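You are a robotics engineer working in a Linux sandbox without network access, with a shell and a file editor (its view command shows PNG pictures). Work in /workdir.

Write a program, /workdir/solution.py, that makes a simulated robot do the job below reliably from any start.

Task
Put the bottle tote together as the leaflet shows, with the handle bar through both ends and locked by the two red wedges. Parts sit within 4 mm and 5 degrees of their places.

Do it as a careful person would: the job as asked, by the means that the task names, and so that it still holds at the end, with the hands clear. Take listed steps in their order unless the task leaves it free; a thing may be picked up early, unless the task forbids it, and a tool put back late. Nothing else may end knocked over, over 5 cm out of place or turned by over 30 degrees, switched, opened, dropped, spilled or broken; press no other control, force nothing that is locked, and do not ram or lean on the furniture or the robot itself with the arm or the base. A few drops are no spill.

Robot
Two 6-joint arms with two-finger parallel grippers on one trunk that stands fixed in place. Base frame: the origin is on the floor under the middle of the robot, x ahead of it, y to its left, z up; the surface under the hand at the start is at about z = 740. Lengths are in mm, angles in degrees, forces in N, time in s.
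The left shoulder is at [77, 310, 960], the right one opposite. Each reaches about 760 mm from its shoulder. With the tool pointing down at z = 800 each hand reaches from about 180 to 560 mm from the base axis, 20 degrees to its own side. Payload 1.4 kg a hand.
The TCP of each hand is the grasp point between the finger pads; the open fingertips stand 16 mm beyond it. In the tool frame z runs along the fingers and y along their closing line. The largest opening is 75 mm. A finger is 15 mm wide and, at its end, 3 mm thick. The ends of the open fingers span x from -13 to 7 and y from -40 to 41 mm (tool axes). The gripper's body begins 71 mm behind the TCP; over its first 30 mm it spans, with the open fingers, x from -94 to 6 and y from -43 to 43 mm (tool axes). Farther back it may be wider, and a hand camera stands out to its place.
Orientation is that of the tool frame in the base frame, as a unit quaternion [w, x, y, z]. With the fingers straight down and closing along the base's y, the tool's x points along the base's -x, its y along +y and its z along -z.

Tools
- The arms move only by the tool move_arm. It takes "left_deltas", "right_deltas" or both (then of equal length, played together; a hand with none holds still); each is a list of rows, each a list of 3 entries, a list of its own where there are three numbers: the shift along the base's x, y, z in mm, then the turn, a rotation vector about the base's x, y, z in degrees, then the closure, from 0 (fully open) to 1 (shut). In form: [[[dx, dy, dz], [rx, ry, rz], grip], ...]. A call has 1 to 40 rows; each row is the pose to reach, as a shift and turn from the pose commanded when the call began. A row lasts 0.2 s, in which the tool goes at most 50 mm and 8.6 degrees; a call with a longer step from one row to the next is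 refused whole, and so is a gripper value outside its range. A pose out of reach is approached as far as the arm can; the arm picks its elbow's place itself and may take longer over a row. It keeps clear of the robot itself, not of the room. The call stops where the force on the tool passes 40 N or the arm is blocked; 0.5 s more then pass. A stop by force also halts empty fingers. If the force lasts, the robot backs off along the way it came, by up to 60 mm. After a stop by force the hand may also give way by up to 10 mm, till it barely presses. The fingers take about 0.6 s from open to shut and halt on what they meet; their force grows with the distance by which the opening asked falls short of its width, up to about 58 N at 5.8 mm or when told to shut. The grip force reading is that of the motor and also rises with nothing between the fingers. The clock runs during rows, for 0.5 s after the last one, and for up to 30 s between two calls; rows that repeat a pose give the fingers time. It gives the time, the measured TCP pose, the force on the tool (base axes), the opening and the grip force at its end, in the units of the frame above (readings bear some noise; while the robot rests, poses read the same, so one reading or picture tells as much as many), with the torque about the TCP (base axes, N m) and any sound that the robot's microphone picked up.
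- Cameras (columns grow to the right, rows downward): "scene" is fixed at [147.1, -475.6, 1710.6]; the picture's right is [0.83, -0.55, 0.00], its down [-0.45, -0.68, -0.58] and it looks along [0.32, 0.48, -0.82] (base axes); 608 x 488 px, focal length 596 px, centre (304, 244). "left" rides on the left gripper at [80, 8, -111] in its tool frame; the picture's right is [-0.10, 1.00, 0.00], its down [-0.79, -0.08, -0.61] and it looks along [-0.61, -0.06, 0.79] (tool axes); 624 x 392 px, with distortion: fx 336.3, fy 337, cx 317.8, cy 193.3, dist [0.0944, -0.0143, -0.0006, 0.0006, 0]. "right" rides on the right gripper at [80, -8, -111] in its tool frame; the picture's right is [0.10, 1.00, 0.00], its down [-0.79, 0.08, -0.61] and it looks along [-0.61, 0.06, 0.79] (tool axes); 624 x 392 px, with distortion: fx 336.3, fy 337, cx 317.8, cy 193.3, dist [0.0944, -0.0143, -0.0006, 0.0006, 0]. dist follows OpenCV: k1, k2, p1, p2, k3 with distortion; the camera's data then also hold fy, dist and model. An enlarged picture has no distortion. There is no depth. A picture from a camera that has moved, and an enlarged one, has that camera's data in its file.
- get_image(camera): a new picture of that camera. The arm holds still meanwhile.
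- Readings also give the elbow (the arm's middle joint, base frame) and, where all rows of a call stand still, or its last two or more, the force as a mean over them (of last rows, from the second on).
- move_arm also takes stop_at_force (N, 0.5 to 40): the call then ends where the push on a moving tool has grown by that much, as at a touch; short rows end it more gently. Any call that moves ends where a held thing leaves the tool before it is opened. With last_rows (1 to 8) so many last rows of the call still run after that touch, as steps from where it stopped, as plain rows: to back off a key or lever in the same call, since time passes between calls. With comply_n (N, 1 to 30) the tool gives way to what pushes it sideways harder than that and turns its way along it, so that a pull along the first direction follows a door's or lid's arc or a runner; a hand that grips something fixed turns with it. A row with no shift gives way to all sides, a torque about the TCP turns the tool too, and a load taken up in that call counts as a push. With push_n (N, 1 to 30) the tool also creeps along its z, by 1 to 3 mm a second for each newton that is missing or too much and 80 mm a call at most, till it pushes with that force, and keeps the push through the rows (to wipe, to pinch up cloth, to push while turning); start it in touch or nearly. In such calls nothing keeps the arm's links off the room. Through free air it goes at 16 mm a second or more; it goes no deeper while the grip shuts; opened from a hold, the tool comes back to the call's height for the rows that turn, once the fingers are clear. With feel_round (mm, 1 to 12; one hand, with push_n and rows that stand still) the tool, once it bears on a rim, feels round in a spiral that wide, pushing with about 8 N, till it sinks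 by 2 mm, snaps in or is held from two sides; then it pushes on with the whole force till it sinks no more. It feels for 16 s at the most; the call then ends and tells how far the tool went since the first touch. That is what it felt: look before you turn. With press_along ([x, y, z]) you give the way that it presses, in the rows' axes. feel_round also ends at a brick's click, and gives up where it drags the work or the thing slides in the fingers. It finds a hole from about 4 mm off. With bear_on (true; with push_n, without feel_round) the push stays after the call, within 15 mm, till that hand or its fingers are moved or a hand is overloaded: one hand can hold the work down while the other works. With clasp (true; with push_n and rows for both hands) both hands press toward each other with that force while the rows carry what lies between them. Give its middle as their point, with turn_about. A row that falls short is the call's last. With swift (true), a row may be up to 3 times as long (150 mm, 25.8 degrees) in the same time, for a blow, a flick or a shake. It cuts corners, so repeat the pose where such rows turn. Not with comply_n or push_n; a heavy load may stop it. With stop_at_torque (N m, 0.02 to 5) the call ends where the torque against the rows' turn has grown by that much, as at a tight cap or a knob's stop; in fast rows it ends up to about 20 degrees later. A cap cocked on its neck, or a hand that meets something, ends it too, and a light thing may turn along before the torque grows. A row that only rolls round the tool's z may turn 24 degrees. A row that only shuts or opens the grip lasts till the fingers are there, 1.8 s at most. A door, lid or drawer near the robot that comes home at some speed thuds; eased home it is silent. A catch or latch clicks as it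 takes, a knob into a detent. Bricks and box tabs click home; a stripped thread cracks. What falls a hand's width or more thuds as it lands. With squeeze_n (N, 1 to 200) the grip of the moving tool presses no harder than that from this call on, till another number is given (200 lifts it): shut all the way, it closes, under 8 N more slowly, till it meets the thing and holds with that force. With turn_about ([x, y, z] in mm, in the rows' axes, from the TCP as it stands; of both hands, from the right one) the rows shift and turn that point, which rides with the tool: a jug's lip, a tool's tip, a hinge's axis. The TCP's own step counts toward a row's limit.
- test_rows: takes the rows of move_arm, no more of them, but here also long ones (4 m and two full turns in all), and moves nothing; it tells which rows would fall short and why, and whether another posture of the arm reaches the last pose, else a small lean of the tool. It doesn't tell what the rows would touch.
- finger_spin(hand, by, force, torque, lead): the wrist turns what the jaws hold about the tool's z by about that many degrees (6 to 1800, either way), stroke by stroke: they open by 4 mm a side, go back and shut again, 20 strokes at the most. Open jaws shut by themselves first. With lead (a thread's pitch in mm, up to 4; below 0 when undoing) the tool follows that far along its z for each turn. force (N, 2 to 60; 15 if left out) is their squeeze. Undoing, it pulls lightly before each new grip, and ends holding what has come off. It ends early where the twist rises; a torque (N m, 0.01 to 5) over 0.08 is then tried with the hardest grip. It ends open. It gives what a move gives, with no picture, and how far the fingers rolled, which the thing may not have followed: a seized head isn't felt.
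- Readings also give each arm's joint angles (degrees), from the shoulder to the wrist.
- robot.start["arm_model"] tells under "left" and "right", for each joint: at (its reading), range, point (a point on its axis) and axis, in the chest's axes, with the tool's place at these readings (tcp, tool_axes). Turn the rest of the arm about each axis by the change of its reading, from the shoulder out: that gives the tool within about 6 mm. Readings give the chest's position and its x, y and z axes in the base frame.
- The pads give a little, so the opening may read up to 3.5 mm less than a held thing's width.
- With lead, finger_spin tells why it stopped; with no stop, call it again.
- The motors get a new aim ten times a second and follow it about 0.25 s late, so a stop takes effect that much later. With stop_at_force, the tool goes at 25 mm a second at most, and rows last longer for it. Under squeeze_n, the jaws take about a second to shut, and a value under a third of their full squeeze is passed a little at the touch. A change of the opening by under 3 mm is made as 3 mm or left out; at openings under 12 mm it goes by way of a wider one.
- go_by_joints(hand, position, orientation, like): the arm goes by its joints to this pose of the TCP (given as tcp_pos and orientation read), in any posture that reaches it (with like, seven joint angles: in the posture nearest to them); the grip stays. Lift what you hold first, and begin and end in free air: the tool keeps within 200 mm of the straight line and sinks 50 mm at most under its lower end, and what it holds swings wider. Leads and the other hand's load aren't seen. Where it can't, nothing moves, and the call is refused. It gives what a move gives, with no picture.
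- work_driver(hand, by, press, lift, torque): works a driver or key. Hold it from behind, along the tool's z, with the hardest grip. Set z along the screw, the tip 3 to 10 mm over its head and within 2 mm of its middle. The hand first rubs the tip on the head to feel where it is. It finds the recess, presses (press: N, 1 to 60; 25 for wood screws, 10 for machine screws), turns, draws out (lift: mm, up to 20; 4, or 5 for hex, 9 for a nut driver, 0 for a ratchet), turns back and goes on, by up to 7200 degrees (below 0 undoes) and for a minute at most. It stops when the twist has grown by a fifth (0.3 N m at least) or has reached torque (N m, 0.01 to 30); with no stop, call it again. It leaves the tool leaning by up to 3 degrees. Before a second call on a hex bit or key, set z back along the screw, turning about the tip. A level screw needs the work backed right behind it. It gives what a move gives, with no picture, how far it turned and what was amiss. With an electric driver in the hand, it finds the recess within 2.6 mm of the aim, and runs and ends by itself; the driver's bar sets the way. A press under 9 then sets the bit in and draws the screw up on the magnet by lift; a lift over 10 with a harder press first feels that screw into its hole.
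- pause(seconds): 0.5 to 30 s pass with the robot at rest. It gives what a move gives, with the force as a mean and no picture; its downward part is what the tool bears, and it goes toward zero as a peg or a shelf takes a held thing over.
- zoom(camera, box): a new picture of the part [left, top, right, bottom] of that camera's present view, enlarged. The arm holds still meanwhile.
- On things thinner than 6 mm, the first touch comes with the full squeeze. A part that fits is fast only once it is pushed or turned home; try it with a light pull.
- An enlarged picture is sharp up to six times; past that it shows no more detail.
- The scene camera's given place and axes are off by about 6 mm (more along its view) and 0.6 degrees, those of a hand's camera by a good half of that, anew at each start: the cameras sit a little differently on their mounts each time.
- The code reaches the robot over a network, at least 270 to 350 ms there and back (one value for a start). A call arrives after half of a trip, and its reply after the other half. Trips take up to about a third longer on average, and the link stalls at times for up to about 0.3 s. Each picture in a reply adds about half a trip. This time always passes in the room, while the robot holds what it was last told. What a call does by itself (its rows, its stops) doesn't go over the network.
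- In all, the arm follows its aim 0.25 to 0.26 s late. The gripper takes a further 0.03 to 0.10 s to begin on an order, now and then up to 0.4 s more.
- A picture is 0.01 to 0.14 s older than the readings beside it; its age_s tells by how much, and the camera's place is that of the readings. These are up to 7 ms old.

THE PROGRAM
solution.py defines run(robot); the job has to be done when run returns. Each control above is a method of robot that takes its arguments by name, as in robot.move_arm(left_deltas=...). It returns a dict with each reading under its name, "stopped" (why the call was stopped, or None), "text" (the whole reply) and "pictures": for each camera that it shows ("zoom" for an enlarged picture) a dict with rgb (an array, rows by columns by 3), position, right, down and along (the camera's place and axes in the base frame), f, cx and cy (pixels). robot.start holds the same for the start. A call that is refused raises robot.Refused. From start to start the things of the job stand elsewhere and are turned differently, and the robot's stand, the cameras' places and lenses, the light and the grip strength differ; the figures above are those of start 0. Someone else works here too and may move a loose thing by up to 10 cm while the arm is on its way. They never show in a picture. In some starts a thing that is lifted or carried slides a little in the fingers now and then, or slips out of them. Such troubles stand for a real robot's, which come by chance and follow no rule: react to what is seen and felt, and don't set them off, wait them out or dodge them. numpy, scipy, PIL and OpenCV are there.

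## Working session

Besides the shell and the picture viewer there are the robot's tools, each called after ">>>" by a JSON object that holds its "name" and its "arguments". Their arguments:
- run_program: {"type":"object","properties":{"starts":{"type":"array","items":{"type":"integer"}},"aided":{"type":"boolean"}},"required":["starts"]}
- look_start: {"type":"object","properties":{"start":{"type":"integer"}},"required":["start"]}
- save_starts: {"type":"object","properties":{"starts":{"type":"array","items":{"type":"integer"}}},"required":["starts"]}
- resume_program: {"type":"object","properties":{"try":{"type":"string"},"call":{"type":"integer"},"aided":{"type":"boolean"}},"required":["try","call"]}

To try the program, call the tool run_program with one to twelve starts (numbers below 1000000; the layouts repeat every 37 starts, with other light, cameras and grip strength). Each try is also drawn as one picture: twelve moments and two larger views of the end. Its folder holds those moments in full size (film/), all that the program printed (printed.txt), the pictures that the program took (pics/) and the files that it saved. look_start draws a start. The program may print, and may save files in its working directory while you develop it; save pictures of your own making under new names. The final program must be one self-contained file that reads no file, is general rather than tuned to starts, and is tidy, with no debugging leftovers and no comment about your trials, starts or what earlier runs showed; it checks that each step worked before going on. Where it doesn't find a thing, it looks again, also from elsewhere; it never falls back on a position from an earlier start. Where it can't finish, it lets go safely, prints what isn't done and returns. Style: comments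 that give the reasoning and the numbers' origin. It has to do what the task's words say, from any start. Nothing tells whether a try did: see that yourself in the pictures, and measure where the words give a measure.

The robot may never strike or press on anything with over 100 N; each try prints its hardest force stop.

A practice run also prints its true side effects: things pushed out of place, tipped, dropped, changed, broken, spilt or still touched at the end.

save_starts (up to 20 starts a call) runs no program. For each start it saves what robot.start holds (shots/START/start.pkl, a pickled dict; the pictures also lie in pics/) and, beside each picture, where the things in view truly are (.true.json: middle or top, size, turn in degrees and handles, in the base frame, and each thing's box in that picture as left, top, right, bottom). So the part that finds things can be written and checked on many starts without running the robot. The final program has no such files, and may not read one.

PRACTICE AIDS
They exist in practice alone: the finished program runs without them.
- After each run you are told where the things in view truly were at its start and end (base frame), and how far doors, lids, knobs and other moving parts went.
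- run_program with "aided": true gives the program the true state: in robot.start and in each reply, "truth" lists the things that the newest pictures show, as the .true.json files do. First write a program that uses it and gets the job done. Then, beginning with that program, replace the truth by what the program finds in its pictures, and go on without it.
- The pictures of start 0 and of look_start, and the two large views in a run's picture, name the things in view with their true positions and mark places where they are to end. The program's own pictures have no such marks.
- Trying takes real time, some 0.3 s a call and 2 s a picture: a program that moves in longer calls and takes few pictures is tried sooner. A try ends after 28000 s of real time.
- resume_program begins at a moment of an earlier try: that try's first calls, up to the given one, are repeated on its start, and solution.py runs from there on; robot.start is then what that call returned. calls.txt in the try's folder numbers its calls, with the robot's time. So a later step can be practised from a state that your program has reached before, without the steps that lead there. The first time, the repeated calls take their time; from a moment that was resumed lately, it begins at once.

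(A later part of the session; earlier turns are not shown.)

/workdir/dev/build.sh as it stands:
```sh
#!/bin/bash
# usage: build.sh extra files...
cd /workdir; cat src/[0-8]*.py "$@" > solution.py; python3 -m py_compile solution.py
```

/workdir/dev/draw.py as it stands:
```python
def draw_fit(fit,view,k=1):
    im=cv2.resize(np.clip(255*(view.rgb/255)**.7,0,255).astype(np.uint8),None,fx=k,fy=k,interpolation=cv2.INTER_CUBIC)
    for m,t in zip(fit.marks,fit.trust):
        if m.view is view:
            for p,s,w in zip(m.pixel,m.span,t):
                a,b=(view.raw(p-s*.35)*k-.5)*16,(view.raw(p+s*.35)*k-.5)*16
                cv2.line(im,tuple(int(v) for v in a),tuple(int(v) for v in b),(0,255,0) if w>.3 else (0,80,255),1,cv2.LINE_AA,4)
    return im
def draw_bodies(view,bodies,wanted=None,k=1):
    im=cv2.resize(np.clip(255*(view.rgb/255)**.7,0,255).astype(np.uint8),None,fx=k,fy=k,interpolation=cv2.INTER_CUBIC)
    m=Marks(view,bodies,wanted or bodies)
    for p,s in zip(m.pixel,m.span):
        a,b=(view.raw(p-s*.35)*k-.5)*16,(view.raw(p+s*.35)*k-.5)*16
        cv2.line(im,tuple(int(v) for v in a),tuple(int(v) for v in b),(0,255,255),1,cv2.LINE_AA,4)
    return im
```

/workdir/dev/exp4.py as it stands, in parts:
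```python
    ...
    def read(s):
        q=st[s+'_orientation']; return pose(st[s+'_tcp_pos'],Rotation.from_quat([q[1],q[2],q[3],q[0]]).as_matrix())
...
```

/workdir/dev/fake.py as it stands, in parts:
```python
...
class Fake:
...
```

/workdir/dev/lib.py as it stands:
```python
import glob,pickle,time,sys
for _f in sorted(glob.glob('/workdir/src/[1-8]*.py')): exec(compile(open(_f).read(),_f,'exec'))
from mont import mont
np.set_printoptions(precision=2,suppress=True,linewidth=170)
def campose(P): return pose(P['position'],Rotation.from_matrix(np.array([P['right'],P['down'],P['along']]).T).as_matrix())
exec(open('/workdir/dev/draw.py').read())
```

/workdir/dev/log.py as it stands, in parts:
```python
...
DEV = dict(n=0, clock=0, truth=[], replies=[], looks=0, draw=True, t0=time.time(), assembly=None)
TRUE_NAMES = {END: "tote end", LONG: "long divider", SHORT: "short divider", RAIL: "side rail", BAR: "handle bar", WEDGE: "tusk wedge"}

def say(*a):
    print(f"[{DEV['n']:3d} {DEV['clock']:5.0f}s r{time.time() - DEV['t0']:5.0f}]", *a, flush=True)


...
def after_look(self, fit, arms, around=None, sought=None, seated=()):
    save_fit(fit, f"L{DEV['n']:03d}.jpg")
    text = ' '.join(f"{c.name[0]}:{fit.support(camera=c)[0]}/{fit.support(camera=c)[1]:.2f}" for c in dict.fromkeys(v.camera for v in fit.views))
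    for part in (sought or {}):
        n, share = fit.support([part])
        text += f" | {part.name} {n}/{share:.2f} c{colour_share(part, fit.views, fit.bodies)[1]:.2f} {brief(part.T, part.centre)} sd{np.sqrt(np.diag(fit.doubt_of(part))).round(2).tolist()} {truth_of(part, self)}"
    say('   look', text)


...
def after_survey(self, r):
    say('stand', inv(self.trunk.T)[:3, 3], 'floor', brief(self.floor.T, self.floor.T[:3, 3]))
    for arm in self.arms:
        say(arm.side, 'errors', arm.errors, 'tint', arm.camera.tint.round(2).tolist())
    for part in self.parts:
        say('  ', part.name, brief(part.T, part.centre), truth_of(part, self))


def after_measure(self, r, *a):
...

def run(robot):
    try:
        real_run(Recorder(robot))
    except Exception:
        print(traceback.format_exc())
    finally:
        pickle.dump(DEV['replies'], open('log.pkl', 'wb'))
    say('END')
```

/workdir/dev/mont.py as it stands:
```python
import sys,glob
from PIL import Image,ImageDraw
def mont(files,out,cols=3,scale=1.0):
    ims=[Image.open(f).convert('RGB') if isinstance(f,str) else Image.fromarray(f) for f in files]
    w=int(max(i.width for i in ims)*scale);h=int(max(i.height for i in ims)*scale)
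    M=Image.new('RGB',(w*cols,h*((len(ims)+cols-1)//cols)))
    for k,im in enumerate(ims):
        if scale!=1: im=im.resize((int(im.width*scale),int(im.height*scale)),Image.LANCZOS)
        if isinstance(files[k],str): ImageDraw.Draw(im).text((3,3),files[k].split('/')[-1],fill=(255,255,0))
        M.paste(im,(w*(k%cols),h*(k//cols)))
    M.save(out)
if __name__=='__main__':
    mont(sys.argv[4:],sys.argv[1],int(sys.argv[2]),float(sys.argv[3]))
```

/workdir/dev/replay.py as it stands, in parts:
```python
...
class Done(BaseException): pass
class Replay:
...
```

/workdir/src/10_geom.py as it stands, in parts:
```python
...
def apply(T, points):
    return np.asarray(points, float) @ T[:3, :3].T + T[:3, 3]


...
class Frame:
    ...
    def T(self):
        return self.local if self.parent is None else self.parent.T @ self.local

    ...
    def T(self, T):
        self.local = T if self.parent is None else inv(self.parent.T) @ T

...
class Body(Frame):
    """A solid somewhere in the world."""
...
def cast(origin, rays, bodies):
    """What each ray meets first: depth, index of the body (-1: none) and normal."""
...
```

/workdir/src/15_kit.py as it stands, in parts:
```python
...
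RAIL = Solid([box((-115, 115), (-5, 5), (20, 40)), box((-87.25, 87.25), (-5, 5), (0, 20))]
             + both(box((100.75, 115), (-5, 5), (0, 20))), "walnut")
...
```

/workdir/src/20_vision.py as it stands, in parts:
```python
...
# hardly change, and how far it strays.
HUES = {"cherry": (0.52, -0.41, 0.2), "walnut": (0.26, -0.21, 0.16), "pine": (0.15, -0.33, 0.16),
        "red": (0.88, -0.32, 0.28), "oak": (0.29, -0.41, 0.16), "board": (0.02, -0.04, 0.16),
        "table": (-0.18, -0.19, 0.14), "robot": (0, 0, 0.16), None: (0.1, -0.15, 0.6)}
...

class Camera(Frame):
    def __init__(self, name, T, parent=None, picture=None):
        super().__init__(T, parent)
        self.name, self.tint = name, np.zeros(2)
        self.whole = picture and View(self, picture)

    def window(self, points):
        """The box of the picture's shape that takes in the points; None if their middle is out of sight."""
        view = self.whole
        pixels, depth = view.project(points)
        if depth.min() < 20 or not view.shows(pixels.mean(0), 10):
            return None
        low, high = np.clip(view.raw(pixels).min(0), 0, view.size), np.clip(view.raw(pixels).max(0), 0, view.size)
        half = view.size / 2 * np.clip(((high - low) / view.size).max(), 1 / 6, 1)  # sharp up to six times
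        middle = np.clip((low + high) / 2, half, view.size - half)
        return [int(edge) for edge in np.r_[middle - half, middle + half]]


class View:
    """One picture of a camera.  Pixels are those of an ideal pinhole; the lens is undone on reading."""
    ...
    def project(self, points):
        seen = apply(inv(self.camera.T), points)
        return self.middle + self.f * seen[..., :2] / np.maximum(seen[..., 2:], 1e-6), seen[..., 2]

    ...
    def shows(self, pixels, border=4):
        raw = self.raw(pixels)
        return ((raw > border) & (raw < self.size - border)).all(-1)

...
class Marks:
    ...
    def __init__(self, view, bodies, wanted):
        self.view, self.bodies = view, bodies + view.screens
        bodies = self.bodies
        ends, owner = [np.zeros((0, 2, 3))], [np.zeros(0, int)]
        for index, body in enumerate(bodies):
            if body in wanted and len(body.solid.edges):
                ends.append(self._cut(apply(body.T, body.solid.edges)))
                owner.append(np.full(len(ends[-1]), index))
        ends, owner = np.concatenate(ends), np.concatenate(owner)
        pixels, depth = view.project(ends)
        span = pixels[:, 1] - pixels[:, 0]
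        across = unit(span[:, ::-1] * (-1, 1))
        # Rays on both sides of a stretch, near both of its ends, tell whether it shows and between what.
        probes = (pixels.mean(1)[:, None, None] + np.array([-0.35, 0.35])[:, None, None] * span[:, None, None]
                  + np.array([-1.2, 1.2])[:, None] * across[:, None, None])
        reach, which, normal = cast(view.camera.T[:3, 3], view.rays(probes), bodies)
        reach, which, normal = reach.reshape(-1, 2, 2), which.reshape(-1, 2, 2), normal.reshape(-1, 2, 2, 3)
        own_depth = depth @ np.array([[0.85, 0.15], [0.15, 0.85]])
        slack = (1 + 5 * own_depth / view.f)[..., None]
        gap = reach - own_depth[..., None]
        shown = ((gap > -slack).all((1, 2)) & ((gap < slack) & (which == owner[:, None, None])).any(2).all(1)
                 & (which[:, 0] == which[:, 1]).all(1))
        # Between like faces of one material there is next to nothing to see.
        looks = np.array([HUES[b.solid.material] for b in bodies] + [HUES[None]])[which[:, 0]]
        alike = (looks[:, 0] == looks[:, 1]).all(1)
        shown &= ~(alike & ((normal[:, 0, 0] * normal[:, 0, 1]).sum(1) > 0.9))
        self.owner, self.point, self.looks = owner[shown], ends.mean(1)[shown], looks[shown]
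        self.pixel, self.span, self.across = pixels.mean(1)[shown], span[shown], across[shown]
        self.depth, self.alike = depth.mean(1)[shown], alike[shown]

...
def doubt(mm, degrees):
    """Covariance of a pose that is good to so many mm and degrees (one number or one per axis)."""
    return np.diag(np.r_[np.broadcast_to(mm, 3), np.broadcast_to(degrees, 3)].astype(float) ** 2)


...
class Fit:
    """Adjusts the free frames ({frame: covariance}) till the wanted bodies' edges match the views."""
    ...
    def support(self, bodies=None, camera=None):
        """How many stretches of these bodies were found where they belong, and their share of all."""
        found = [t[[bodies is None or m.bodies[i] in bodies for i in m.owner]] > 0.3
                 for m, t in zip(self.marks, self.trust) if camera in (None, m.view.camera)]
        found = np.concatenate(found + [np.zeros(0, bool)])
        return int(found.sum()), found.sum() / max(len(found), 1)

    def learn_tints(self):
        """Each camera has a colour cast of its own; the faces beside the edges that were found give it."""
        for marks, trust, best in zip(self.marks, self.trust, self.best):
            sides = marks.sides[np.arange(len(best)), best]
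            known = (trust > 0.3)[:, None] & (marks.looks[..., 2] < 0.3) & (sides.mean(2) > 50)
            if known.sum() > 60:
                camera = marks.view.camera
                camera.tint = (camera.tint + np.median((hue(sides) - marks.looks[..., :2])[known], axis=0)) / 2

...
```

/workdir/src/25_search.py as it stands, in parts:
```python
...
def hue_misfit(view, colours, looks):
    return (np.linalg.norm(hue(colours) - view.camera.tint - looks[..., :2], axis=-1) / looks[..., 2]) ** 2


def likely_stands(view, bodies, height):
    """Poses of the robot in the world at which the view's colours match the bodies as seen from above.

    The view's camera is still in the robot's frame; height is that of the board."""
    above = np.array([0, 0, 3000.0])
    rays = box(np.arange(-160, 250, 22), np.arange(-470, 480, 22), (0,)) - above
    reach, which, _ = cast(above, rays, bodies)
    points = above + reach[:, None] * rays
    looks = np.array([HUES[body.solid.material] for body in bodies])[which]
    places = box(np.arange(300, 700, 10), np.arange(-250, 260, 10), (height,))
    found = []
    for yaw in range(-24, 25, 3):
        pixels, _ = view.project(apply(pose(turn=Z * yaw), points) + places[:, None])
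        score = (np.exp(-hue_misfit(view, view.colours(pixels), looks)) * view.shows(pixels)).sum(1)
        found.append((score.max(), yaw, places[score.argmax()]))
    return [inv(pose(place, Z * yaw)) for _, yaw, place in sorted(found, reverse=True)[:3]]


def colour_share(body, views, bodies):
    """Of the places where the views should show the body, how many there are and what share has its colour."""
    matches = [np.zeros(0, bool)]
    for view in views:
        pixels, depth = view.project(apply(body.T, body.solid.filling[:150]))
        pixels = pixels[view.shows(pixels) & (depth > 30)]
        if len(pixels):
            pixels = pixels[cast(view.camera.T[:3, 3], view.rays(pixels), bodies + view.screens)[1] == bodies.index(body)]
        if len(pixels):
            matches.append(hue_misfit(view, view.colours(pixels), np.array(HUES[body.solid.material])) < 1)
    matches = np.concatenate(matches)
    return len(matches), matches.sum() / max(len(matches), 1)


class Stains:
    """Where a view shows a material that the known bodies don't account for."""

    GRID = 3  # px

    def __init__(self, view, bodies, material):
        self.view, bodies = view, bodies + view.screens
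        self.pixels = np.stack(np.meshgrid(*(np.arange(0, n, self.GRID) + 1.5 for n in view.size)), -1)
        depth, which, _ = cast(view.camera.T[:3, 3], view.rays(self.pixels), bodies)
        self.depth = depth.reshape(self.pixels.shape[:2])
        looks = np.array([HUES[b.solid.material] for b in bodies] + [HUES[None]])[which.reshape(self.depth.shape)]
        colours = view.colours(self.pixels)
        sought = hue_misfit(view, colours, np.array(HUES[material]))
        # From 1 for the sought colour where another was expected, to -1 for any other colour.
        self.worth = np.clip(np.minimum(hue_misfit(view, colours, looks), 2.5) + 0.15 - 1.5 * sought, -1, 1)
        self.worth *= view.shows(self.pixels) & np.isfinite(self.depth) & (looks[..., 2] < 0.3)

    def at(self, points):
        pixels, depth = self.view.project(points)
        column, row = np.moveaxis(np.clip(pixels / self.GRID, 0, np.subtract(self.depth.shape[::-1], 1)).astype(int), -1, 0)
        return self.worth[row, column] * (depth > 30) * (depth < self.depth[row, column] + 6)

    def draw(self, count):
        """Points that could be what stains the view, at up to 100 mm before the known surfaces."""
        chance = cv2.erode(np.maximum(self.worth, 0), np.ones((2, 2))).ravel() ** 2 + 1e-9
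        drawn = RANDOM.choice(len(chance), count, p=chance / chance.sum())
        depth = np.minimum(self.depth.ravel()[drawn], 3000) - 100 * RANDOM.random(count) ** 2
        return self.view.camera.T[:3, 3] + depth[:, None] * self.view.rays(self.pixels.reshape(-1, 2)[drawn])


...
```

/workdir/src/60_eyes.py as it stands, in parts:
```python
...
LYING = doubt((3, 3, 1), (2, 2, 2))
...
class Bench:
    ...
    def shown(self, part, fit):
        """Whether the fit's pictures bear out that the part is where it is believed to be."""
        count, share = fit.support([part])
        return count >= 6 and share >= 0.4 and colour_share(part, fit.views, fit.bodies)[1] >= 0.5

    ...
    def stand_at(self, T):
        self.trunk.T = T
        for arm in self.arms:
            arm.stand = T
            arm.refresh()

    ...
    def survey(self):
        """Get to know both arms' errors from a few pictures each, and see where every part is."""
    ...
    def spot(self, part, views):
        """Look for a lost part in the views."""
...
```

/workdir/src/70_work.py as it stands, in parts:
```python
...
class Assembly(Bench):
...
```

```bash
cd /workdir && cp -r src /tmp/src_010 && python3 - <<'EOF'
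p='src/20_vision.py'; s=open(p).read()
old=s[s.index("HUES = {"):s.index("class Camera(Frame):")]
new='''HUES = {"cherry": (0.69, -0.51, 0.23), "walnut": (0.34, -0.26, 0.17), "pine": (0.26, -0.47, 0.17),
        "red": (1.1, -0.43, 0.3), "oak": (0.39, -0.51, 0.17), "board": (0.03, -0.06, 0.17),
        "table": (-0.2, -0.29, 0.15), "robot": (0.03, -0.07, 0.17), None: (0.15, -0.2, 0.65)}


def hue(rgb):
    # The offset keeps the grain of dark pixels from turning into colour; the square undoes the cameras'
    # flattening of bright tones.
    logs = np.log(rgb + 8.0) + 0.65 * (rgb / 255) ** 2
    return logs[..., (0, 2)] - logs[..., 1:2]


'''
s=s.replace(old,new)
open(p,'w').write(s)
p='src/25_search.py'; s=open(p).read()
old=s[s.index("def colour_share("):s.index("class Stains:")]
new='''def looks_of(bodies, which):
    return np.array([HUES[body.solid.material] for body in bodies] + [HUES[None]])[which]


def colour_share(body, views, bodies):
    """Of the places where the views should show the body, the share that looks more like it than what is behind."""
    matches = [np.zeros(0, bool)]
    for view in views:
        others = [other for other in bodies + view.screens if other is not body]
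        pixels, depth = view.project(apply(body.T, body.solid.filling[:150]))
        pixels = pixels[view.shows(pixels) & (depth > 30)]
        if len(pixels):
            eye, rays = view.camera.T[:3, 3], view.rays(pixels)
            reach, which, _ = cast(eye, rays, others)
            colours, looks = view.colours(pixels), looks_of(others, which)
            behind = np.where(looks[:, 2] < 0.5, hue_misfit(view, colours, looks), 9)
            match = hue_misfit(view, colours, np.array(HUES[body.solid.material])) < np.minimum(behind + 0.3, 2)
            matches.append(match[cast(eye, rays, [body])[0] < reach])
    matches = np.concatenate(matches)
    return matches.sum() / max(len(matches), 1)


'''
s=s.replace(old,new)
s=s.replace("looks = np.array([HUES[b.solid.material] for b in bodies] + [HUES[None]])[which.reshape(self.depth.shape)]","looks = looks_of(bodies, which.reshape(self.depth.shape))")
s=s.replace("looks = np.array([HUES[body.solid.material] for body in bodies])[which]","looks = looks_of(bodies, which)")
s=s.replace("(looks[..., 2] < 0.3)","(looks[..., 2] < 0.5)")
# move looks_of to the vision file
lo=s[s.index("def looks_of("):s.index("def colour_share(")]
s=s.replace(lo,'')
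open(p,'w').write(s)
p='src/20_vision.py'; s=open(p).read()
s=s.replace("class Camera(Frame):",lo+"class Camera(Frame):",1)
s=s.replace("looks = np.array([HUES[b.solid.material] for b in bodies] + [HUES[None]])[which[:, 0]]","looks = looks_of(bodies, which[:, 0])")
s=s.replace("(marks.looks[..., 2] < 0.3)","(marks.looks[..., 2] < 0.25)")
open(p,'w').write(s)
p='src/60_eyes.py'; s=open(p).read()
s=s.replace("colour_share(part, fit.views, fit.bodies)[1] >= 0.5","colour_share(part, fit.views, fit.bodies) >= 0.5")
s=s.replace("""        for part in self.parts:
            if not self.shown(part, Fit(views, self.bodies, {part: LYING}, [part])):
                self.lost.append(part)
""","""        self.lost = [part for part in self.parts if not self.shown(part, Fit(views, self.bodies, {part: LYING}, [part]))]
""")
open(p,'w').write(s)
EOF
sed -i 's/colour_share(part, fit.views, fit.bodies)\[1\]/colour_share(part, fit.views, fit.bodies)/' dev/log.py
cat > dev/survey_only.py <<'EOF'
def _assemble(self):
    self.find = lambda part, views=(): self.spot(part, views)
    self.survey()
Assembly.assemble = _assemble
EOF
dev/build.sh dev/log.py dev/survey_only.py
```

```text
(no output)
```

>>> {"name": "run_program", "arguments": {"starts": [1,2,11,15,18,3], "aided": true}}

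```text
start 1: the program ran to its end; ended at 89 s after 26 calls; force stops 0; side effects: none; picture: runs/011_start1/film.png
truly, at the start (base frame, mm): tote end middle [460.0, 320.0, 849.0], turned 0.0 degrees; tote end middle [460.0, 255.0, 849.0], turned 0.0 degrees; long divider middle [505.0, -280.0, 793.0], turned -90.0 degrees; short divider middle [450.0, 190.0, 789.0], turned 0.0 degrees; side rail middle [337.0, -307.0, 745.0], turned 92.0 degrees; side rail middle [450.0, -280.0, 775.0], turned -90.0 degrees; handle bar middle [640.0, -280.0, 778.0], turned -90.0 degrees; tusk wedge middle [405.0, 385.0, 790.0], turned 0.0 degrees; tusk wedge middle [475.0, 385.0, 790.0], turned 0.0 degrees; tote floor middle [475.0, 0.0, 764.0], turned -90.0 degrees; tote board middle [520.0, 0.0, 764.0], turned -90.0 degrees
truly, at the end (base frame, mm): tote end middle [460.0, 320.0, 849.0], turned 0.0 degrees; tote end middle [460.0, 255.0, 849.0], turned 0.0 degrees; long divider middle [505.0, -280.0, 793.0], turned -90.0 degrees; short divider middle [450.0, 190.0, 789.0], turned 0.0 degrees; side rail middle [337.0, -307.0, 745.0], turned 92.0 degrees; side rail middle [450.0, -280.0, 775.0], turned -90.0 degrees; handle bar middle [640.0, -280.0, 778.0], turned -90.0 degrees; tusk wedge middle [405.0, 385.0, 790.0], turned 0.0 degrees; tusk wedge middle [475.0, 385.0, 790.0], turned 0.0 degrees
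[  3     8s r   10]    look l:137/0.85
[  5    16s r   15]    look l:151/0.86
[  7    24s r   21]    look l:83/0.83
[  9    31s r   26]    look l:123/0.85
[ 11    38s r   31]    look l:116/0.82
[ 14    48s r   37]    look r:149/0.86
[ 16    57s r   43]    look r:168/0.81
[ 18    66s r   49]    look r:129/0.75
[ 20    73s r   53]    look r:178/0.78
[ 22    82s r   59]    look r:197/0.87
[ 26    87s r   84] spot rail 1 True 13 [-138.3 -306.7   -9.7] yaw -87.9 up [-57.3  -2.1] ERR [-0.3  0.3  0.3] yaw 0.1 truetilt 90
[ 26    87s r   84] stand [476.1  -4.  754.7] floor [-0.  -0.1  0. ] yaw -0.0 up [0. 0.]
[ 26    87s r   84] left errors [ 0.8 -0.2  0.1 -0.6 -2.  -1.4 -2.2 -2.9 -1.3 -4.4  0.9 -4.1  0.  -0.3 -0.1 -0.  -0.  -0.   0.  -0.  -0. ] tint [-0.03, 0.02]
[ 26    87s r   84] right errors [ 0.5 -0.1  0.3 -1.3 -2.1  2.2 -2.5 -2.4  0.8 -2.4 -2.4  5.7 -0.2 -0.   0.1 -0.   0.   0.   0.   0.   0. ] tint [-0.03, 0.02]
[ 26    87s r   84]    far end [-15.1 255.1  93.6] yaw 0.0 up [ 0.  -0.1] ERR [-0.1  0.1 -0.4] yaw 0.0 truetilt 0
[ 26    87s r   84]    near end [-15.  319.8  93.6] yaw -0.1 up [-0.   0.1] ERR [ 0.  -0.2 -0.4] yaw -0.1 truetilt 0
[ 26    87s r   84]    long divider [  30.1 -280.2   38. ] yaw -90.0 up [-0.1  0. ] ERR [ 0.1 -0.2  0. ] yaw 0.0 truetilt 0
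[ 26    87s r   84]    short divider [-25.  189.9  33.9] yaw 0.0 up [0. 0.] ERR [ 0.  -0.1 -0.1] yaw 0.0 truetilt 0
[ 26    87s r   84]    rail 1 [-138.3 -306.7   -9.7] yaw -87.9 up [-57.3  -2.1] ERR [-0.3  0.3  0.3] yaw 0.1 truetilt 90
[ 26    87s r   84]    rail 2 [ -24.9 -280.2   19.9] yaw -90.0 up [ 0.2 -0.1] ERR [ 0.1 -0.2 -0.1] yaw -0.0 truetilt 0
[ 26    87s r   84]    bar [ 165.3 -280.    23. ] yaw -90.1 up [-1.1  0.1] ERR [0.3 0.  0. ] yaw -0.1 truetilt 0
[ 26    87s r   84]    wedge 1 [-69.8 384.5  34.8] yaw -0.0 up [-0.2  1.3] ERR [ 0.2 -0.5 -0.2] yaw -0.0 truetilt 0
[ 26    87s r   84]    wedge 2 [  0.3 384.6  35.1] yaw -0.4 up [-0.2  1.4] ERR [ 0.3 -0.4  0.1] yaw -0.4 truetilt 0
[ 26    87s r   84] END

start 2: the program ran to its end; ended at 114 s after 30 calls; force stops 0; side effects: none; picture: runs/011_start2/film.png
truly, at the start (base frame, mm): tote end middle [460.0, 370.0, 849.0], turned 0.0 degrees; tote end middle [460.0, 305.0, 849.0], turned 0.0 degrees; long divider middle [505.0, -230.0, 793.0], turned -90.0 degrees; short divider middle [450.0, 240.0, 789.0], turned 0.0 degrees; side rail middle [339.0, -296.0, 755.0], turned 115.0 degrees; side rail middle [450.0, -230.0, 775.0], turned -90.0 degrees; handle bar middle [640.0, -230.0, 778.0], turned -90.0 degrees; tusk wedge middle [405.0, 435.0, 790.0], turned 0.0 degrees; tusk wedge middle [475.0, 435.0, 790.0], turned 0.0 degrees
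truly, at the end (base frame, mm): tote end middle [460.0, 370.0, 849.0], turned 0.0 degrees; tote end middle [460.0, 305.0, 849.0], turned 0.0 degrees; long divider middle [505.0, -230.0, 793.0], turned -90.0 degrees; short divider middle [450.0, 240.0, 789.0], turned 0.0 degrees; side rail middle [450.0, -230.0, 775.0], turned -90.0 degrees; handle bar middle [640.0, -230.0, 778.0], turned -90.0 degrees; tusk wedge middle [405.0, 435.0, 790.0], turned 0.0 degrees
[  3     9s r   15]    look l:150/0.90
[  5    17s r   20]    look l:219/0.81
[  7    25s r   26]    look l:109/0.83
[ 10    40s r   35]    look l:148/0.79
[ 13    55s r   43]    look l:120/0.89
[ 17    70s r   53]    look r:166/0.85
[ 19    78s r   58]    look r:143/0.83
[ 22    90s r   65]    look r:117/0.75
[ 24    97s r   70]    look r:144/0.89
[ 26   105s r   75]    look r:148/0.76
[ 30   112s r   97] spot rail 1 True 13 [-128.9 -361.9   -3.4] yaw -65.8 up [48.7 20.5] ERR [  7.1 -15.9  -3.4] yaw -0.8 truetilt 98
[ 30   112s r   97] stand [471.4  48.7 755. ] floor [-0.  -0.1 -0. ] yaw -0.0 up [0. 0.]
[ 30   112s r   97] left errors [ 0.2 -0.3  0.8  5.6 -0.7 -1.7 21.4  1.3 -3.2 -4.  -0.6  2.6 -0.2  0.1 -0.   0.   0.   0.  -0.   0.  -0. ] tint [0.05, -0.02]
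[ 30   112s r   97] right errors [  0.1  -0.    0.1  -3.1  -0.9  -0.  -16.7   0.4   3.2   5.5   0.7  -6.6   0.    0.5  -0.   -0.    0.    0.    0.    0.   -0. ] tint [0.06, -0.02]
[ 30   112s r   97]    far end [-15.  255.3  93.6] yaw 0.2 up [ 0.  -0.1] ERR [ 0.   0.3 -0.4] yaw 0.2 truetilt 0
[ 30   112s r   97]    near end [-15.  320.   93.8] yaw 0.1 up [0.  0.1] ERR [-0.  -0.  -0.2] yaw 0.1 truetilt 0
[ 30   112s r   97]    long divider [  30.  -280.2   38.1] yaw -90.1 up [-0.3  0.1] ERR [ 0.  -0.2  0.1] yaw -0.1 truetilt 0
[ 30   112s r   97]    short divider [-25.  190.3  33.9] yaw 0.1 up [ 0.2 -0.2] ERR [ 0.   0.3 -0.1] yaw 0.1 truetilt 0
[ 30   112s r   97]    rail 1 [-128.9 -361.9   -3.4] yaw -65.8 up [48.7 20.5] ERR [  7.1 -15.9  -3.4] yaw -0.8 truetilt 98
[ 30   112s r   97]    rail 2 [ -24.8 -280.    19.9] yaw -90.1 up [-0.2  0.1] ERR [ 0.2  0.  -0.1] yaw -0.1 truetilt 0
[ 30   112s r   97]    bar [ 165.6 -280.2   22.6] yaw -90.0 up [-0.9  0. ] ERR [ 0.6 -0.2 -0.4] yaw -0.0 truetilt 0
[ 30   112s r   97]    wedge 1 [-69.9 385.6  35.5] yaw -0.3 up [-0.3 -0.8] ERR [0.1 0.6 0.5] yaw -0.3 truetilt 0
[ 30   112s r   97]    wedge 2 [  0.1 385.   35.1] yaw 0.2 up [-0.1  0.4] ERR [70.1 -0.   0.1] yaw 0.2 truetilt 0
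[ 30   112s r   97] END

start 11: the program ran to its end; ended at 94 s after 27 calls; force stops 0; side effects: none; picture: runs/011_start11/film.png
truly, at the start (base frame, mm): tote end middle [460.0, 320.0, 849.0], turned 0.0 degrees; tote end middle [460.0, 255.0, 849.0], turned 0.0 degrees; long divider middle [505.0, -280.0, 793.0], turned -90.0 degrees; short divider middle [450.0, 190.0, 789.0], turned 0.0 degrees; side rail middle [360.0, -183.0, 774.0], turned 160.0 degrees; side rail middle [594.0, -339.0, 775.0], turned 82.0 degrees; handle bar middle [640.0, -280.0, 778.0], turned -90.0 degrees; tusk wedge middle [405.0, 385.0, 790.0], turned 0.0 degrees; tusk wedge middle [475.0, 385.0, 790.0], turned 0.0 degrees
truly, at the end (base frame, mm): tote end middle [460.0, 320.0, 849.0], turned 0.0 degrees; tote end middle [460.0, 255.0, 849.0], turned 0.0 degrees; long divider middle [505.0, -280.0, 793.0], turned -90.0 degrees; short divider middle [450.0, 190.0, 789.0], turned 0.0 degrees; side rail middle [360.0, -183.0, 774.0], turned 160.0 degrees; side rail middle [594.0, -339.0, 775.0], turned 82.0 degrees; handle bar middle [640.0, -280.0, 778.0], turned -90.0 degrees; tusk wedge middle [405.0, 385.0, 790.0], turned 0.0 degrees
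[  3     9s r   15]    look l:133/0.86
[  5    17s r   20]    look l:154/0.88
[  7    24s r   26]    look l:198/0.78
[  9    33s r   31]    look l:151/0.86
[ 11    41s r   37]    look l:108/0.80
[ 14    54s r   45]    look r:145/0.73
[ 16    62s r   50]    look r:101/0.71
[ 18    66s r   53]    look r:104/0.76
[ 21    78s r   60]    look r:120/0.65
[ 23    86s r   64]    look r:132/0.62
[ 27    92s r   78] spot rail 1 True 13 [-114.5 -183.1   19. ] yaw 160.1 up [-7.5  0.1] ERR [ 0.5 -0.1 -0. ] yaw 0.1 truetilt 7
[ 27    92s r   94] spot rail 2 True 13 [ 113.6 -337.9   30.5] yaw -97.5 up [-21.9   2.6] ERR [-5.4  1.1 10.5] yaw 0.5 truetilt 0
[ 27    92s r  105] spot wedge 2 False 13 [  0.4 385.1  35. ] yaw 0.1 up [0.  0.4] ERR [70.4  0.1  0. ] yaw 0.1 truetilt 0
[ 27    92s r  105] stand [472.7  -4.9 755.2] floor [ 0.1 -0.1 -0. ] yaw -0.0 up [0. 0.]
[ 27    92s r  105] left errors [ 0.6 -0.1  0.2  0.3 -1.9  3.6 -1.4 -4.8 -1.2 -1.6  1.3 -2.1  0.1 -0.1  0.  -0.  -0.   0.  -0.  -0.   0. ] tint [0.02, 0.01]
[ 27    92s r  105] right errors [ 0.1 -0.2  0.   1.4 -0.8 -2.6  3.2 -2.  -0.9 -2.6  0.2  0.6  0.2 -0.1 -0.   0.  -0.  -0.   0.   0.  -0. ] tint [0.02, -0.01]
[ 27    92s r  105]    far end [-15.  255.1  93.7] yaw 0.1 up [0. 0.] ERR [-0.   0.1 -0.3] yaw 0.1 truetilt 0
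[ 27    92s r  105]    near end [-15.  320.1  93.7] yaw 0.0 up [0. 0.] ERR [ 0.   0.1 -0.3] yaw 0.0 truetilt 0
[ 27    92s r  105]    long divider [  30.1 -280.1   37.9] yaw -90.0 up [-0.2 -0. ] ERR [ 0.1 -0.1 -0.1] yaw -0.0 truetilt 0
[ 27    92s r  105]    short divider [-24.9 190.4  34. ] yaw -0.0 up [-0.  -0.7] ERR [0.1 0.4 0. ] yaw -0.0 truetilt 0
[ 27    92s r  105]    rail 1 [-114.5 -183.1   19. ] yaw 160.1 up [-7.5  0.1] ERR [ 0.5 -0.1 -0. ] yaw 0.1 truetilt 7
[ 27    92s r  105]    rail 2 [ 113.6 -337.9   30.5] yaw -97.5 up [-21.9   2.6] ERR [-5.4  1.1 10.5] yaw 0.5 truetilt 0
[ 27    92s r  105]    bar [ 165.3 -280.3   23. ] yaw -90.0 up [-1.   0.1] ERR [ 0.3 -0.3  0. ] yaw -0.0 truetilt 0
[ 27    92s r  105]    wedge 1 [-70.  384.6  35.1] yaw -0.1 up [0.1 0.6] ERR [ 0.  -0.4  0.1] yaw -0.1 truetilt 0
[ 27    92s r  105]    wedge 2 [  0.4 385.1  35. ] yaw 0.1 up [0.  0.4] ERR [70.4  0.1  0. ] yaw 0.1 truetilt 0
[ 27    92s r  105] END

start 15: the program ran to its end; ended at 102 s after 28 calls; force stops 0; side effects: none; picture: runs/011_start15/film.png
truly, at the start (base frame, mm): tote end middle [460.0, 320.0, 849.0], turned 0.0 degrees; tote end middle [460.0, 255.0, 849.0], turned 0.0 degrees; long divider middle [505.0, -280.0, 793.0], turned -90.0 degrees; short divider middle [450.0, 190.0, 789.0], turned 0.0 degrees; side rail middle [485.0, -148.0, 775.0], turned -7.0 degrees; side rail middle [566.0, -305.0, 775.0], turned 84.0 degrees; handle bar middle [640.0, -280.0, 778.0], turned -90.0 degrees; tusk wedge middle [405.0, 385.0, 790.0], turned 0.0 degrees; tusk wedge middle [475.0, 385.0, 790.0], turned 0.0 degrees
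truly, at the end (base frame, mm): tote end middle [460.0, 320.0, 849.0], turned 0.0 degrees; tote end middle [460.0, 255.0, 849.0], turned 0.0 degrees; long divider middle [505.0, -280.0, 793.0], turned -90.0 degrees; short divider middle [450.0, 190.0, 789.0], turned 0.0 degrees; side rail middle [485.0, -148.0, 775.0], turned -7.0 degrees; side rail middle [566.0, -305.0, 775.0], turned 84.0 degrees; handle bar middle [640.0, -280.0, 778.0], turned -90.0 degrees; tusk wedge middle [405.0, 385.0, 790.0], turned 0.0 degrees
[  3     8s r    9]    look l:126/0.84
[  5    18s r   15]    look l:151/0.84
[  7    23s r   19]    look l:170/0.63
[  9    33s r   26]    look l:134/0.79
[ 12    46s r   34]    look l:105/0.78
[ 15    60s r   42]    look r:147/0.67
[ 17    68s r   47]    look r:116/0.52
[ 20    80s r   54]    look r:102/0.69
[ 22    90s r   60]    look r:101/0.65
[ 24    95s r   64]    look r:115/0.54
[ 28   100s r   88] spot rail 1 True 13 [   9.9 -147.9   20.3] yaw -6.6 up [ 0.2 -0.6] ERR [-0.1  0.1  0.3] yaw 0.4 truetilt 0
[ 28   100s r   95] spot rail 2 True 13 [  91.4 -305.2   19.5] yaw -95.7 up [-0.6  0.2] ERR [ 0.4 -0.2 -0.5] yaw 0.3 truetilt 0
[ 28   100s r   95] stand [473.2  -0.  755.1] floor [ 0.1 -0.  -0. ] yaw -0.0 up [0. 0.]
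[ 28   100s r   95] left errors [ 0.3 -0.2 -0.1 -0.3  0.4  1.5 -6.6 -4.3  0.3 -4.8  1.8  0.2 -0.1  0.2 -0.  -0.   0.  -0.   0.  -0.  -0. ] tint [0.01, 0.0]
[ 28   100s r   95] right errors [  0.9  -0.1   0.1  -3.2  -2.4   1.1 -13.   -0.2   2.5  -0.9   0.6   2.4   0.4   0.6   0.   -0.   -0.    0.1  -0.    0.   -0. ] tint [0.04, -0.01]
[ 28   100s r   95]    far end [-15.  255.1  93.6] yaw 0.1 up [-0. -0.] ERR [-0.   0.1 -0.4] yaw 0.1 truetilt 0
[ 28   100s r   95]    near end [-15.  319.9  93.7] yaw 0.1 up [0.  0.2] ERR [-0.  -0.1 -0.3] yaw 0.1 truetilt 0
[ 28   100s r   95]    long divider [  30.1 -280.1   38. ] yaw -90.0 up [-0.2  0.1] ERR [ 0.1 -0.1 -0. ] yaw -0.0 truetilt 0
[ 28   100s r   95]    short divider [-25.  190.1  34.1] yaw -0.0 up [-0.  -0.4] ERR [0.  0.1 0.1] yaw -0.0 truetilt 0
[ 28   100s r   95]    rail 1 [   9.9 -147.9   20.3] yaw -6.6 up [ 0.2 -0.6] ERR [-0.1  0.1  0.3] yaw 0.4 truetilt 0
[ 28   100s r   95]    rail 2 [  91.4 -305.2   19.5] yaw -95.7 up [-0.6  0.2] ERR [ 0.4 -0.2 -0.5] yaw 0.3 truetilt 0
[ 28   100s r   95]    bar [ 165.3 -280.2   22.8] yaw -90.1 up [-0.8  0.1] ERR [ 0.3 -0.2 -0.2] yaw -0.1 truetilt 0
[ 28   100s r   95]    wedge 1 [-70.  385.2  35.2] yaw 0.1 up [-0.1 -0.4] ERR [-0.   0.2  0.2] yaw 0.1 truetilt 0
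[ 28   100s r   95]    wedge 2 [  0.3 384.8  35. ] yaw 0.1 up [-0.2 -0.1] ERR [70.3 -0.2 -0. ] yaw 0.1 truetilt 0
[ 28   100s r   95] END

start 18: the program ran to its end; ended at 107 s after 28 calls; force stops 0; side effects: none; picture: runs/011_start18/film.png
truly, at the start (base frame, mm): tote end middle [510.0, 420.0, 849.0], turned 0.0 degrees; tote end middle [510.0, 355.0, 849.0], turned 0.0 degrees; long divider middle [555.0, -180.0, 793.0], turned -90.0 degrees; short divider middle [500.0, 290.0, 789.0], turned 0.0 degrees; side rail middle [421.0, -216.0, 775.0], turned 105.0 degrees; side rail middle [500.0, -180.0, 775.0], turned -90.0 degrees; handle bar middle [690.0, -180.0, 778.0], turned -90.0 degrees; tusk wedge middle [455.0, 485.0, 790.0], turned 0.0 degrees; tusk wedge middle [525.0, 485.0, 790.0], turned 0.0 degrees; tote floor middle [525.0, 100.0, 764.0], turned -90.0 degrees; tote board middle [570.0, 100.0, 764.0], turned -90.0 degrees
truly, at the end (base frame, mm): tote end middle [510.0, 420.0, 849.0], turned 0.0 degrees; tote end middle [510.0, 355.0, 849.0], turned 0.0 degrees; long divider middle [555.0, -180.0, 793.0], turned -90.0 degrees; short divider middle [500.0, 290.0, 789.0], turned 0.0 degrees; side rail middle [421.0, -216.0, 775.0], turned 105.0 degrees; side rail middle [500.0, -180.0, 775.0], turned -90.0 degrees; handle bar middle [690.0, -180.0, 778.0], turned -90.0 degrees; tusk wedge middle [455.0, 485.0, 790.0], turned 0.0 degrees; tusk wedge middle [525.0, 485.0, 790.0], turned 0.0 degrees
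[  3    11s r   16]    look l:128/0.79
[  6    23s r   23]    look l:103/0.54
[  8    30s r   28]    look l:115/0.88
[ 10    39s r   33]    look l:140/0.86
[ 12    48s r   39]    look l:113/0.82
[ 15    58s r   46]    look r:177/0.73
[ 17    67s r   51]    look r:149/0.74
[ 19    75s r   56]    look r:219/0.76
[ 22    89s r   65]    look r:113/0.66
[ 24    97s r   69]    look r:183/0.81
[ 28   105s r   89] spot rail 1 True 13 [-104.1 -316.1   19.9] yaw 105.0 up [ 0.3 -0.1] ERR [-0.1 -0.1 -0.1] yaw -0.0 truetilt 0
[ 28   105s r   89] stand [531.4  99.4 754.7] floor [ 0. -0. -0.] yaw -0.0 up [0. 0.]
[ 28   105s r   89] left errors [-0.  -0.3  0.7  1.2  0.8  0.3 12.  -3.1  0.9  6.1  3.8 -5.3  0.3  0.4 -0.1  0.   0.   0.  -0.  -0.   0. ] tint [0.03, 0.02]
[ 28   105s r   89] right errors [ 0.2  0.2 -0.1 -0.  -0.5 -1.8  6.2 -1.3  2.   3.4 -0.2 -2.7 -0.  -0.1 -0.   0.  -0.  -0.  -0.   0.   0. ] tint [-0.03, 0.05]
[ 28   105s r   89]    far end [-15.1 255.   93.5] yaw 0.0 up [0. 0.] ERR [-0.1  0.  -0.5] yaw 0.0 truetilt 0
[ 28   105s r   89]    near end [-15.  320.   93.5] yaw -0.0 up [0. 0.] ERR [ 0.  -0.  -0.5] yaw -0.0 truetilt 0
[ 28   105s r   89]    long divider [  30.  -280.1   38.1] yaw -89.9 up [-0.1 -0.2] ERR [-0.  -0.1  0.1] yaw 0.1 truetilt 0
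[ 28   105s r   89]    short divider [-25.  190.   34.2] yaw 0.0 up [0.1 0.2] ERR [-0.   0.   0.2] yaw 0.0 truetilt 0
[ 28   105s r   89]    rail 1 [-104.1 -316.1   19.9] yaw 105.0 up [ 0.3 -0.1] ERR [-0.1 -0.1 -0.1] yaw -0.0 truetilt 0
[ 28   105s r   89]    rail 2 [ -25.  -280.1   20.3] yaw -89.9 up [-0.2 -0.2] ERR [-0.  -0.1  0.3] yaw 0.1 truetilt 0
[ 28   105s r   89]    bar [ 165.3 -280.    23. ] yaw -89.9 up [-0.9 -0.1] ERR [ 0.3 -0.   0. ] yaw 0.1 truetilt 0
[ 28   105s r   89]    wedge 1 [-69.8 385.3  34.8] yaw 0.0 up [-0.1 -0. ] ERR [ 0.2  0.3 -0.2] yaw 0.0 truetilt 0
[ 28   105s r   89]    wedge 2 [  0.3 385.1  35. ] yaw 0.2 up [-0.3  0.2] ERR [0.3 0.1 0. ] yaw 0.2 truetilt 0
[ 28   105s r   89] END

start 3: the program ran to its end; ended at 112 s after 28 calls; force stops 0; side effects: none; picture: runs/011_start3/film.png
truly, at the start (base frame, mm): tote end middle [510.0, 370.0, 849.0], turned 0.0 degrees; tote end middle [510.0, 305.0, 849.0], turned 0.0 degrees; long divider middle [555.0, -230.0, 793.0], turned -90.0 degrees; short divider middle [500.0, 240.0, 789.0], turned 0.0 degrees; side rail middle [445.0, -230.0, 775.0], turned -90.0 degrees; side rail middle [621.0, -221.0, 775.0], turned -91.0 degrees; handle bar middle [690.0, -230.0, 778.0], turned -90.0 degrees; tusk wedge middle [455.0, 435.0, 790.0], turned 0.0 degrees; tusk wedge middle [525.0, 435.0, 790.0], turned 0.0 degrees
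truly, at the end (base frame, mm): tote end middle [510.0, 370.0, 849.0], turned 0.0 degrees; tote end middle [510.0, 305.0, 849.0], turned 0.0 degrees; long divider middle [555.0, -230.0, 793.0], turned -90.0 degrees; short divider middle [500.0, 240.0, 789.0], turned 0.0 degrees; side rail middle [445.0, -230.0, 775.0], turned -90.0 degrees; side rail middle [621.0, -221.0, 775.0], turned -91.0 degrees; handle bar middle [690.0, -230.0, 778.0], turned -90.0 degrees; tusk wedge middle [455.0, 435.0, 790.0], turned 0.0 degrees; tusk wedge middle [525.0, 435.0, 790.0], turned 0.0 degrees
[  3     8s r   15]    look l:152/0.76
[  5    18s r   21]    look l:150/0.82
[  7    23s r   24]    look l:135/0.87
[ 10    40s r   38]    look l:157/0.78
[ 12    52s r   49]    look l:101/0.93
[ 15    65s r   56]    look r:149/0.76
[ 17    74s r   62]    look r:126/0.66
[ 20    85s r   69]    look r:198/0.75
[ 22    94s r   74]    look r:144/0.83
[ 24   102s r   80]    look r:202/0.82
[ 28   111s r  104] spot rail 2 True 13 [  96.5 -271.7   19.6] yaw -90.9 up [-0.5 -0.3] ERR [ 0.5 -0.7 -0.4] yaw 0.1 truetilt 0
[ 28   111s r  104] stand [537.6  39.9 754.7] floor [ 0.  -0.1 -0. ] yaw -0.0 up [0. 0.]
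[ 28   111s r  104] left errors [-0.1 -0.4 -0.3  0.4  0.2 -4.3 11.4 -7.3 -3.   2.4  1.8 -0.1 -0.1  0.3 -0.1 -0.   0.   0.  -0.  -0.  -0. ] tint [-0.09, 0.1]
[ 28   111s r  104] right errors [-0.3 -0.1  0.1 -2.2  0.2  1.1  3.4 -9.7  0.7  2.5 -3.3  2.5  0.   0.2  0.1 -0.  -0.   0.  -0.  -0.  -0. ] tint [-0.08, 0.08]
[ 28   111s r  104]    far end [-15.1 255.   93.6] yaw 0.1 up [-0. -0.] ERR [-0.1  0.  -0.4] yaw 0.1 truetilt 0
[ 28   111s r  104]    near end [-15.  319.9  93.5] yaw -0.0 up [0.  0.1] ERR [ 0.  -0.1 -0.5] yaw -0.0 truetilt 0
[ 28   111s r  104]    long divider [  30.1 -280.2   38. ] yaw -89.9 up [ 0.  -0.1] ERR [ 0.1 -0.2  0. ] yaw 0.1 truetilt 0
[ 28   111s r  104]    short divider [-25.  189.9  34.1] yaw -0.1 up [-0.   0.3] ERR [ 0.  -0.1  0.1] yaw -0.1 truetilt 0
[ 28   111s r  104]    rail 1 [ -80.1 -280.3   20.2] yaw -90.0 up [ 0.  -0.1] ERR [-0.1 -0.3  0.2] yaw 0.0 truetilt 0
[ 28   111s r  104]    rail 2 [  96.5 -271.7   19.6] yaw -90.9 up [-0.5 -0.3] ERR [ 0.5 -0.7 -0.4] yaw 0.1 truetilt 0
[ 28   111s r  104]    bar [ 165.5 -280.    22.8] yaw -90.1 up [-0.9  0.2] ERR [ 0.5 -0.  -0.2] yaw -0.1 truetilt 0
[ 28   111s r  104]    wedge 1 [-70.1 385.   35. ] yaw 0.2 up [0.1 0.4] ERR [-0.1 -0.   0. ] yaw 0.2 truetilt 0
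[ 28   111s r  104]    wedge 2 [  0.3 384.9  35.1] yaw -0.0 up [-0.1  1.1] ERR [ 0.3 -0.1  0.1] yaw -0.0 truetilt 0
[ 28   111s r  104] END
```

```bash
cd /workdir && python3 - <<'EOF'
p='dev/log.py'; s=open(p).read()
s=s.replace('''    print(f"[{DEV['n']:3d} {DEV['clock']:5.0f}s r{time.time() - DEV['t0']:5.0f}]", *a, flush=True)''','''    real_print(f"[{DEV['n']:3d} {DEV['clock']:5.0f}s r{time.time() - DEV['t0']:5.0f}]", *a, flush=True, file=DEV['file'])


def print(*a, **k):
    say('PRINT', *a)
    real_print(f"[{DEV['n']}]", *a)''')
s=s.replace("TRUE_NAMES =","import builtins\nreal_print = builtins.print\nDEV['file'] = None\nTRUE_NAMES =")
s=s.replace("def run(robot):\n    try:","def run(robot):\n    DEV['file'] = open('log.txt', 'w')\n    try:")
open(p,'w').write(s)
EOF
cat > dev/t19.py <<'EOF'
from replay import *
import lib
folder=sys.argv[1]
R=Replay(folder); a=Assembly(R)
def find(self,part,views):
    def ident(b): return [i for i,x in enumerate(self.robot_bodies) if x.solid is b.solid][0]
    pickle.dump(dict(views=[(v.camera.name,v.camera.T,v.camera.tint,v.picture,[(ident(b),b.T) for b in v.screens]) for v in views],parts=[p.T for p in self.parts],lost=[p.name for p in self.lost],trunk=self.trunk.T),open('/tmp/views_%s.pkl'%folder.split('start')[1],'wb'))
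    raise Done()
Bench.find=find
try: a.survey()
except Done: pass
EOF
(for s in 1 2 11; do python3 dev/t19.py runs/011_start$s; done & for s in 15 18 3; do python3 dev/t19.py runs/011_start$s; done; wait)
cat > dev/views.py <<'EOF'
from fake import *
def load_views(s):
    D=pickle.load(open(f'/tmp/views_{s}.pkl','rb')); a=Assembly(Fake(0)); a.stand_at(D['trunk']); views=[]
    for name,T,tint,pic,scr in D['views']:
        c=Camera(name,T); c.tint=tint; views.append(View(c,pic,[Body('r',a.robot_bodies[i].solid,T) for i,T in scr]))
    for p,T in zip(a.parts,D['parts']): p.T=T
    a.lost=[p for p in a.parts if p.name in D['lost']]
    return a,views
EOF
cat > dev/t20.py <<'EOF'
from views import *
ims=[]
for s in (2,11):
    a,views=load_views(s)
    for part in list(a.lost):
        if part.solid is RAIL: a.spot(part,views); print(s,part.name,part.centre)
    part=a.parts[4 if s==2 else 5]
    fit=Fit(views,a.bodies,{part:doubt(.1,.1)},[part],search=False); print(fit.support())
    ms=sorted(fit.marks,key=lambda m:-len(m.owner))[:3]
    ims+=[draw_fit(fit,m.view) for m in ms]
mont(ims,'/tmp/a.png',3)
EOF
python3 dev/t20.py
```

```text
2 rail 1 [-136.28 -345.06    0.33]
(57, np.float64(0.95))
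11 rail 1 [-114.55 -183.07   18.95]
11 rail 2 [ 121.36 -338.01   20.42]
(67, np.float64(0.5))
```

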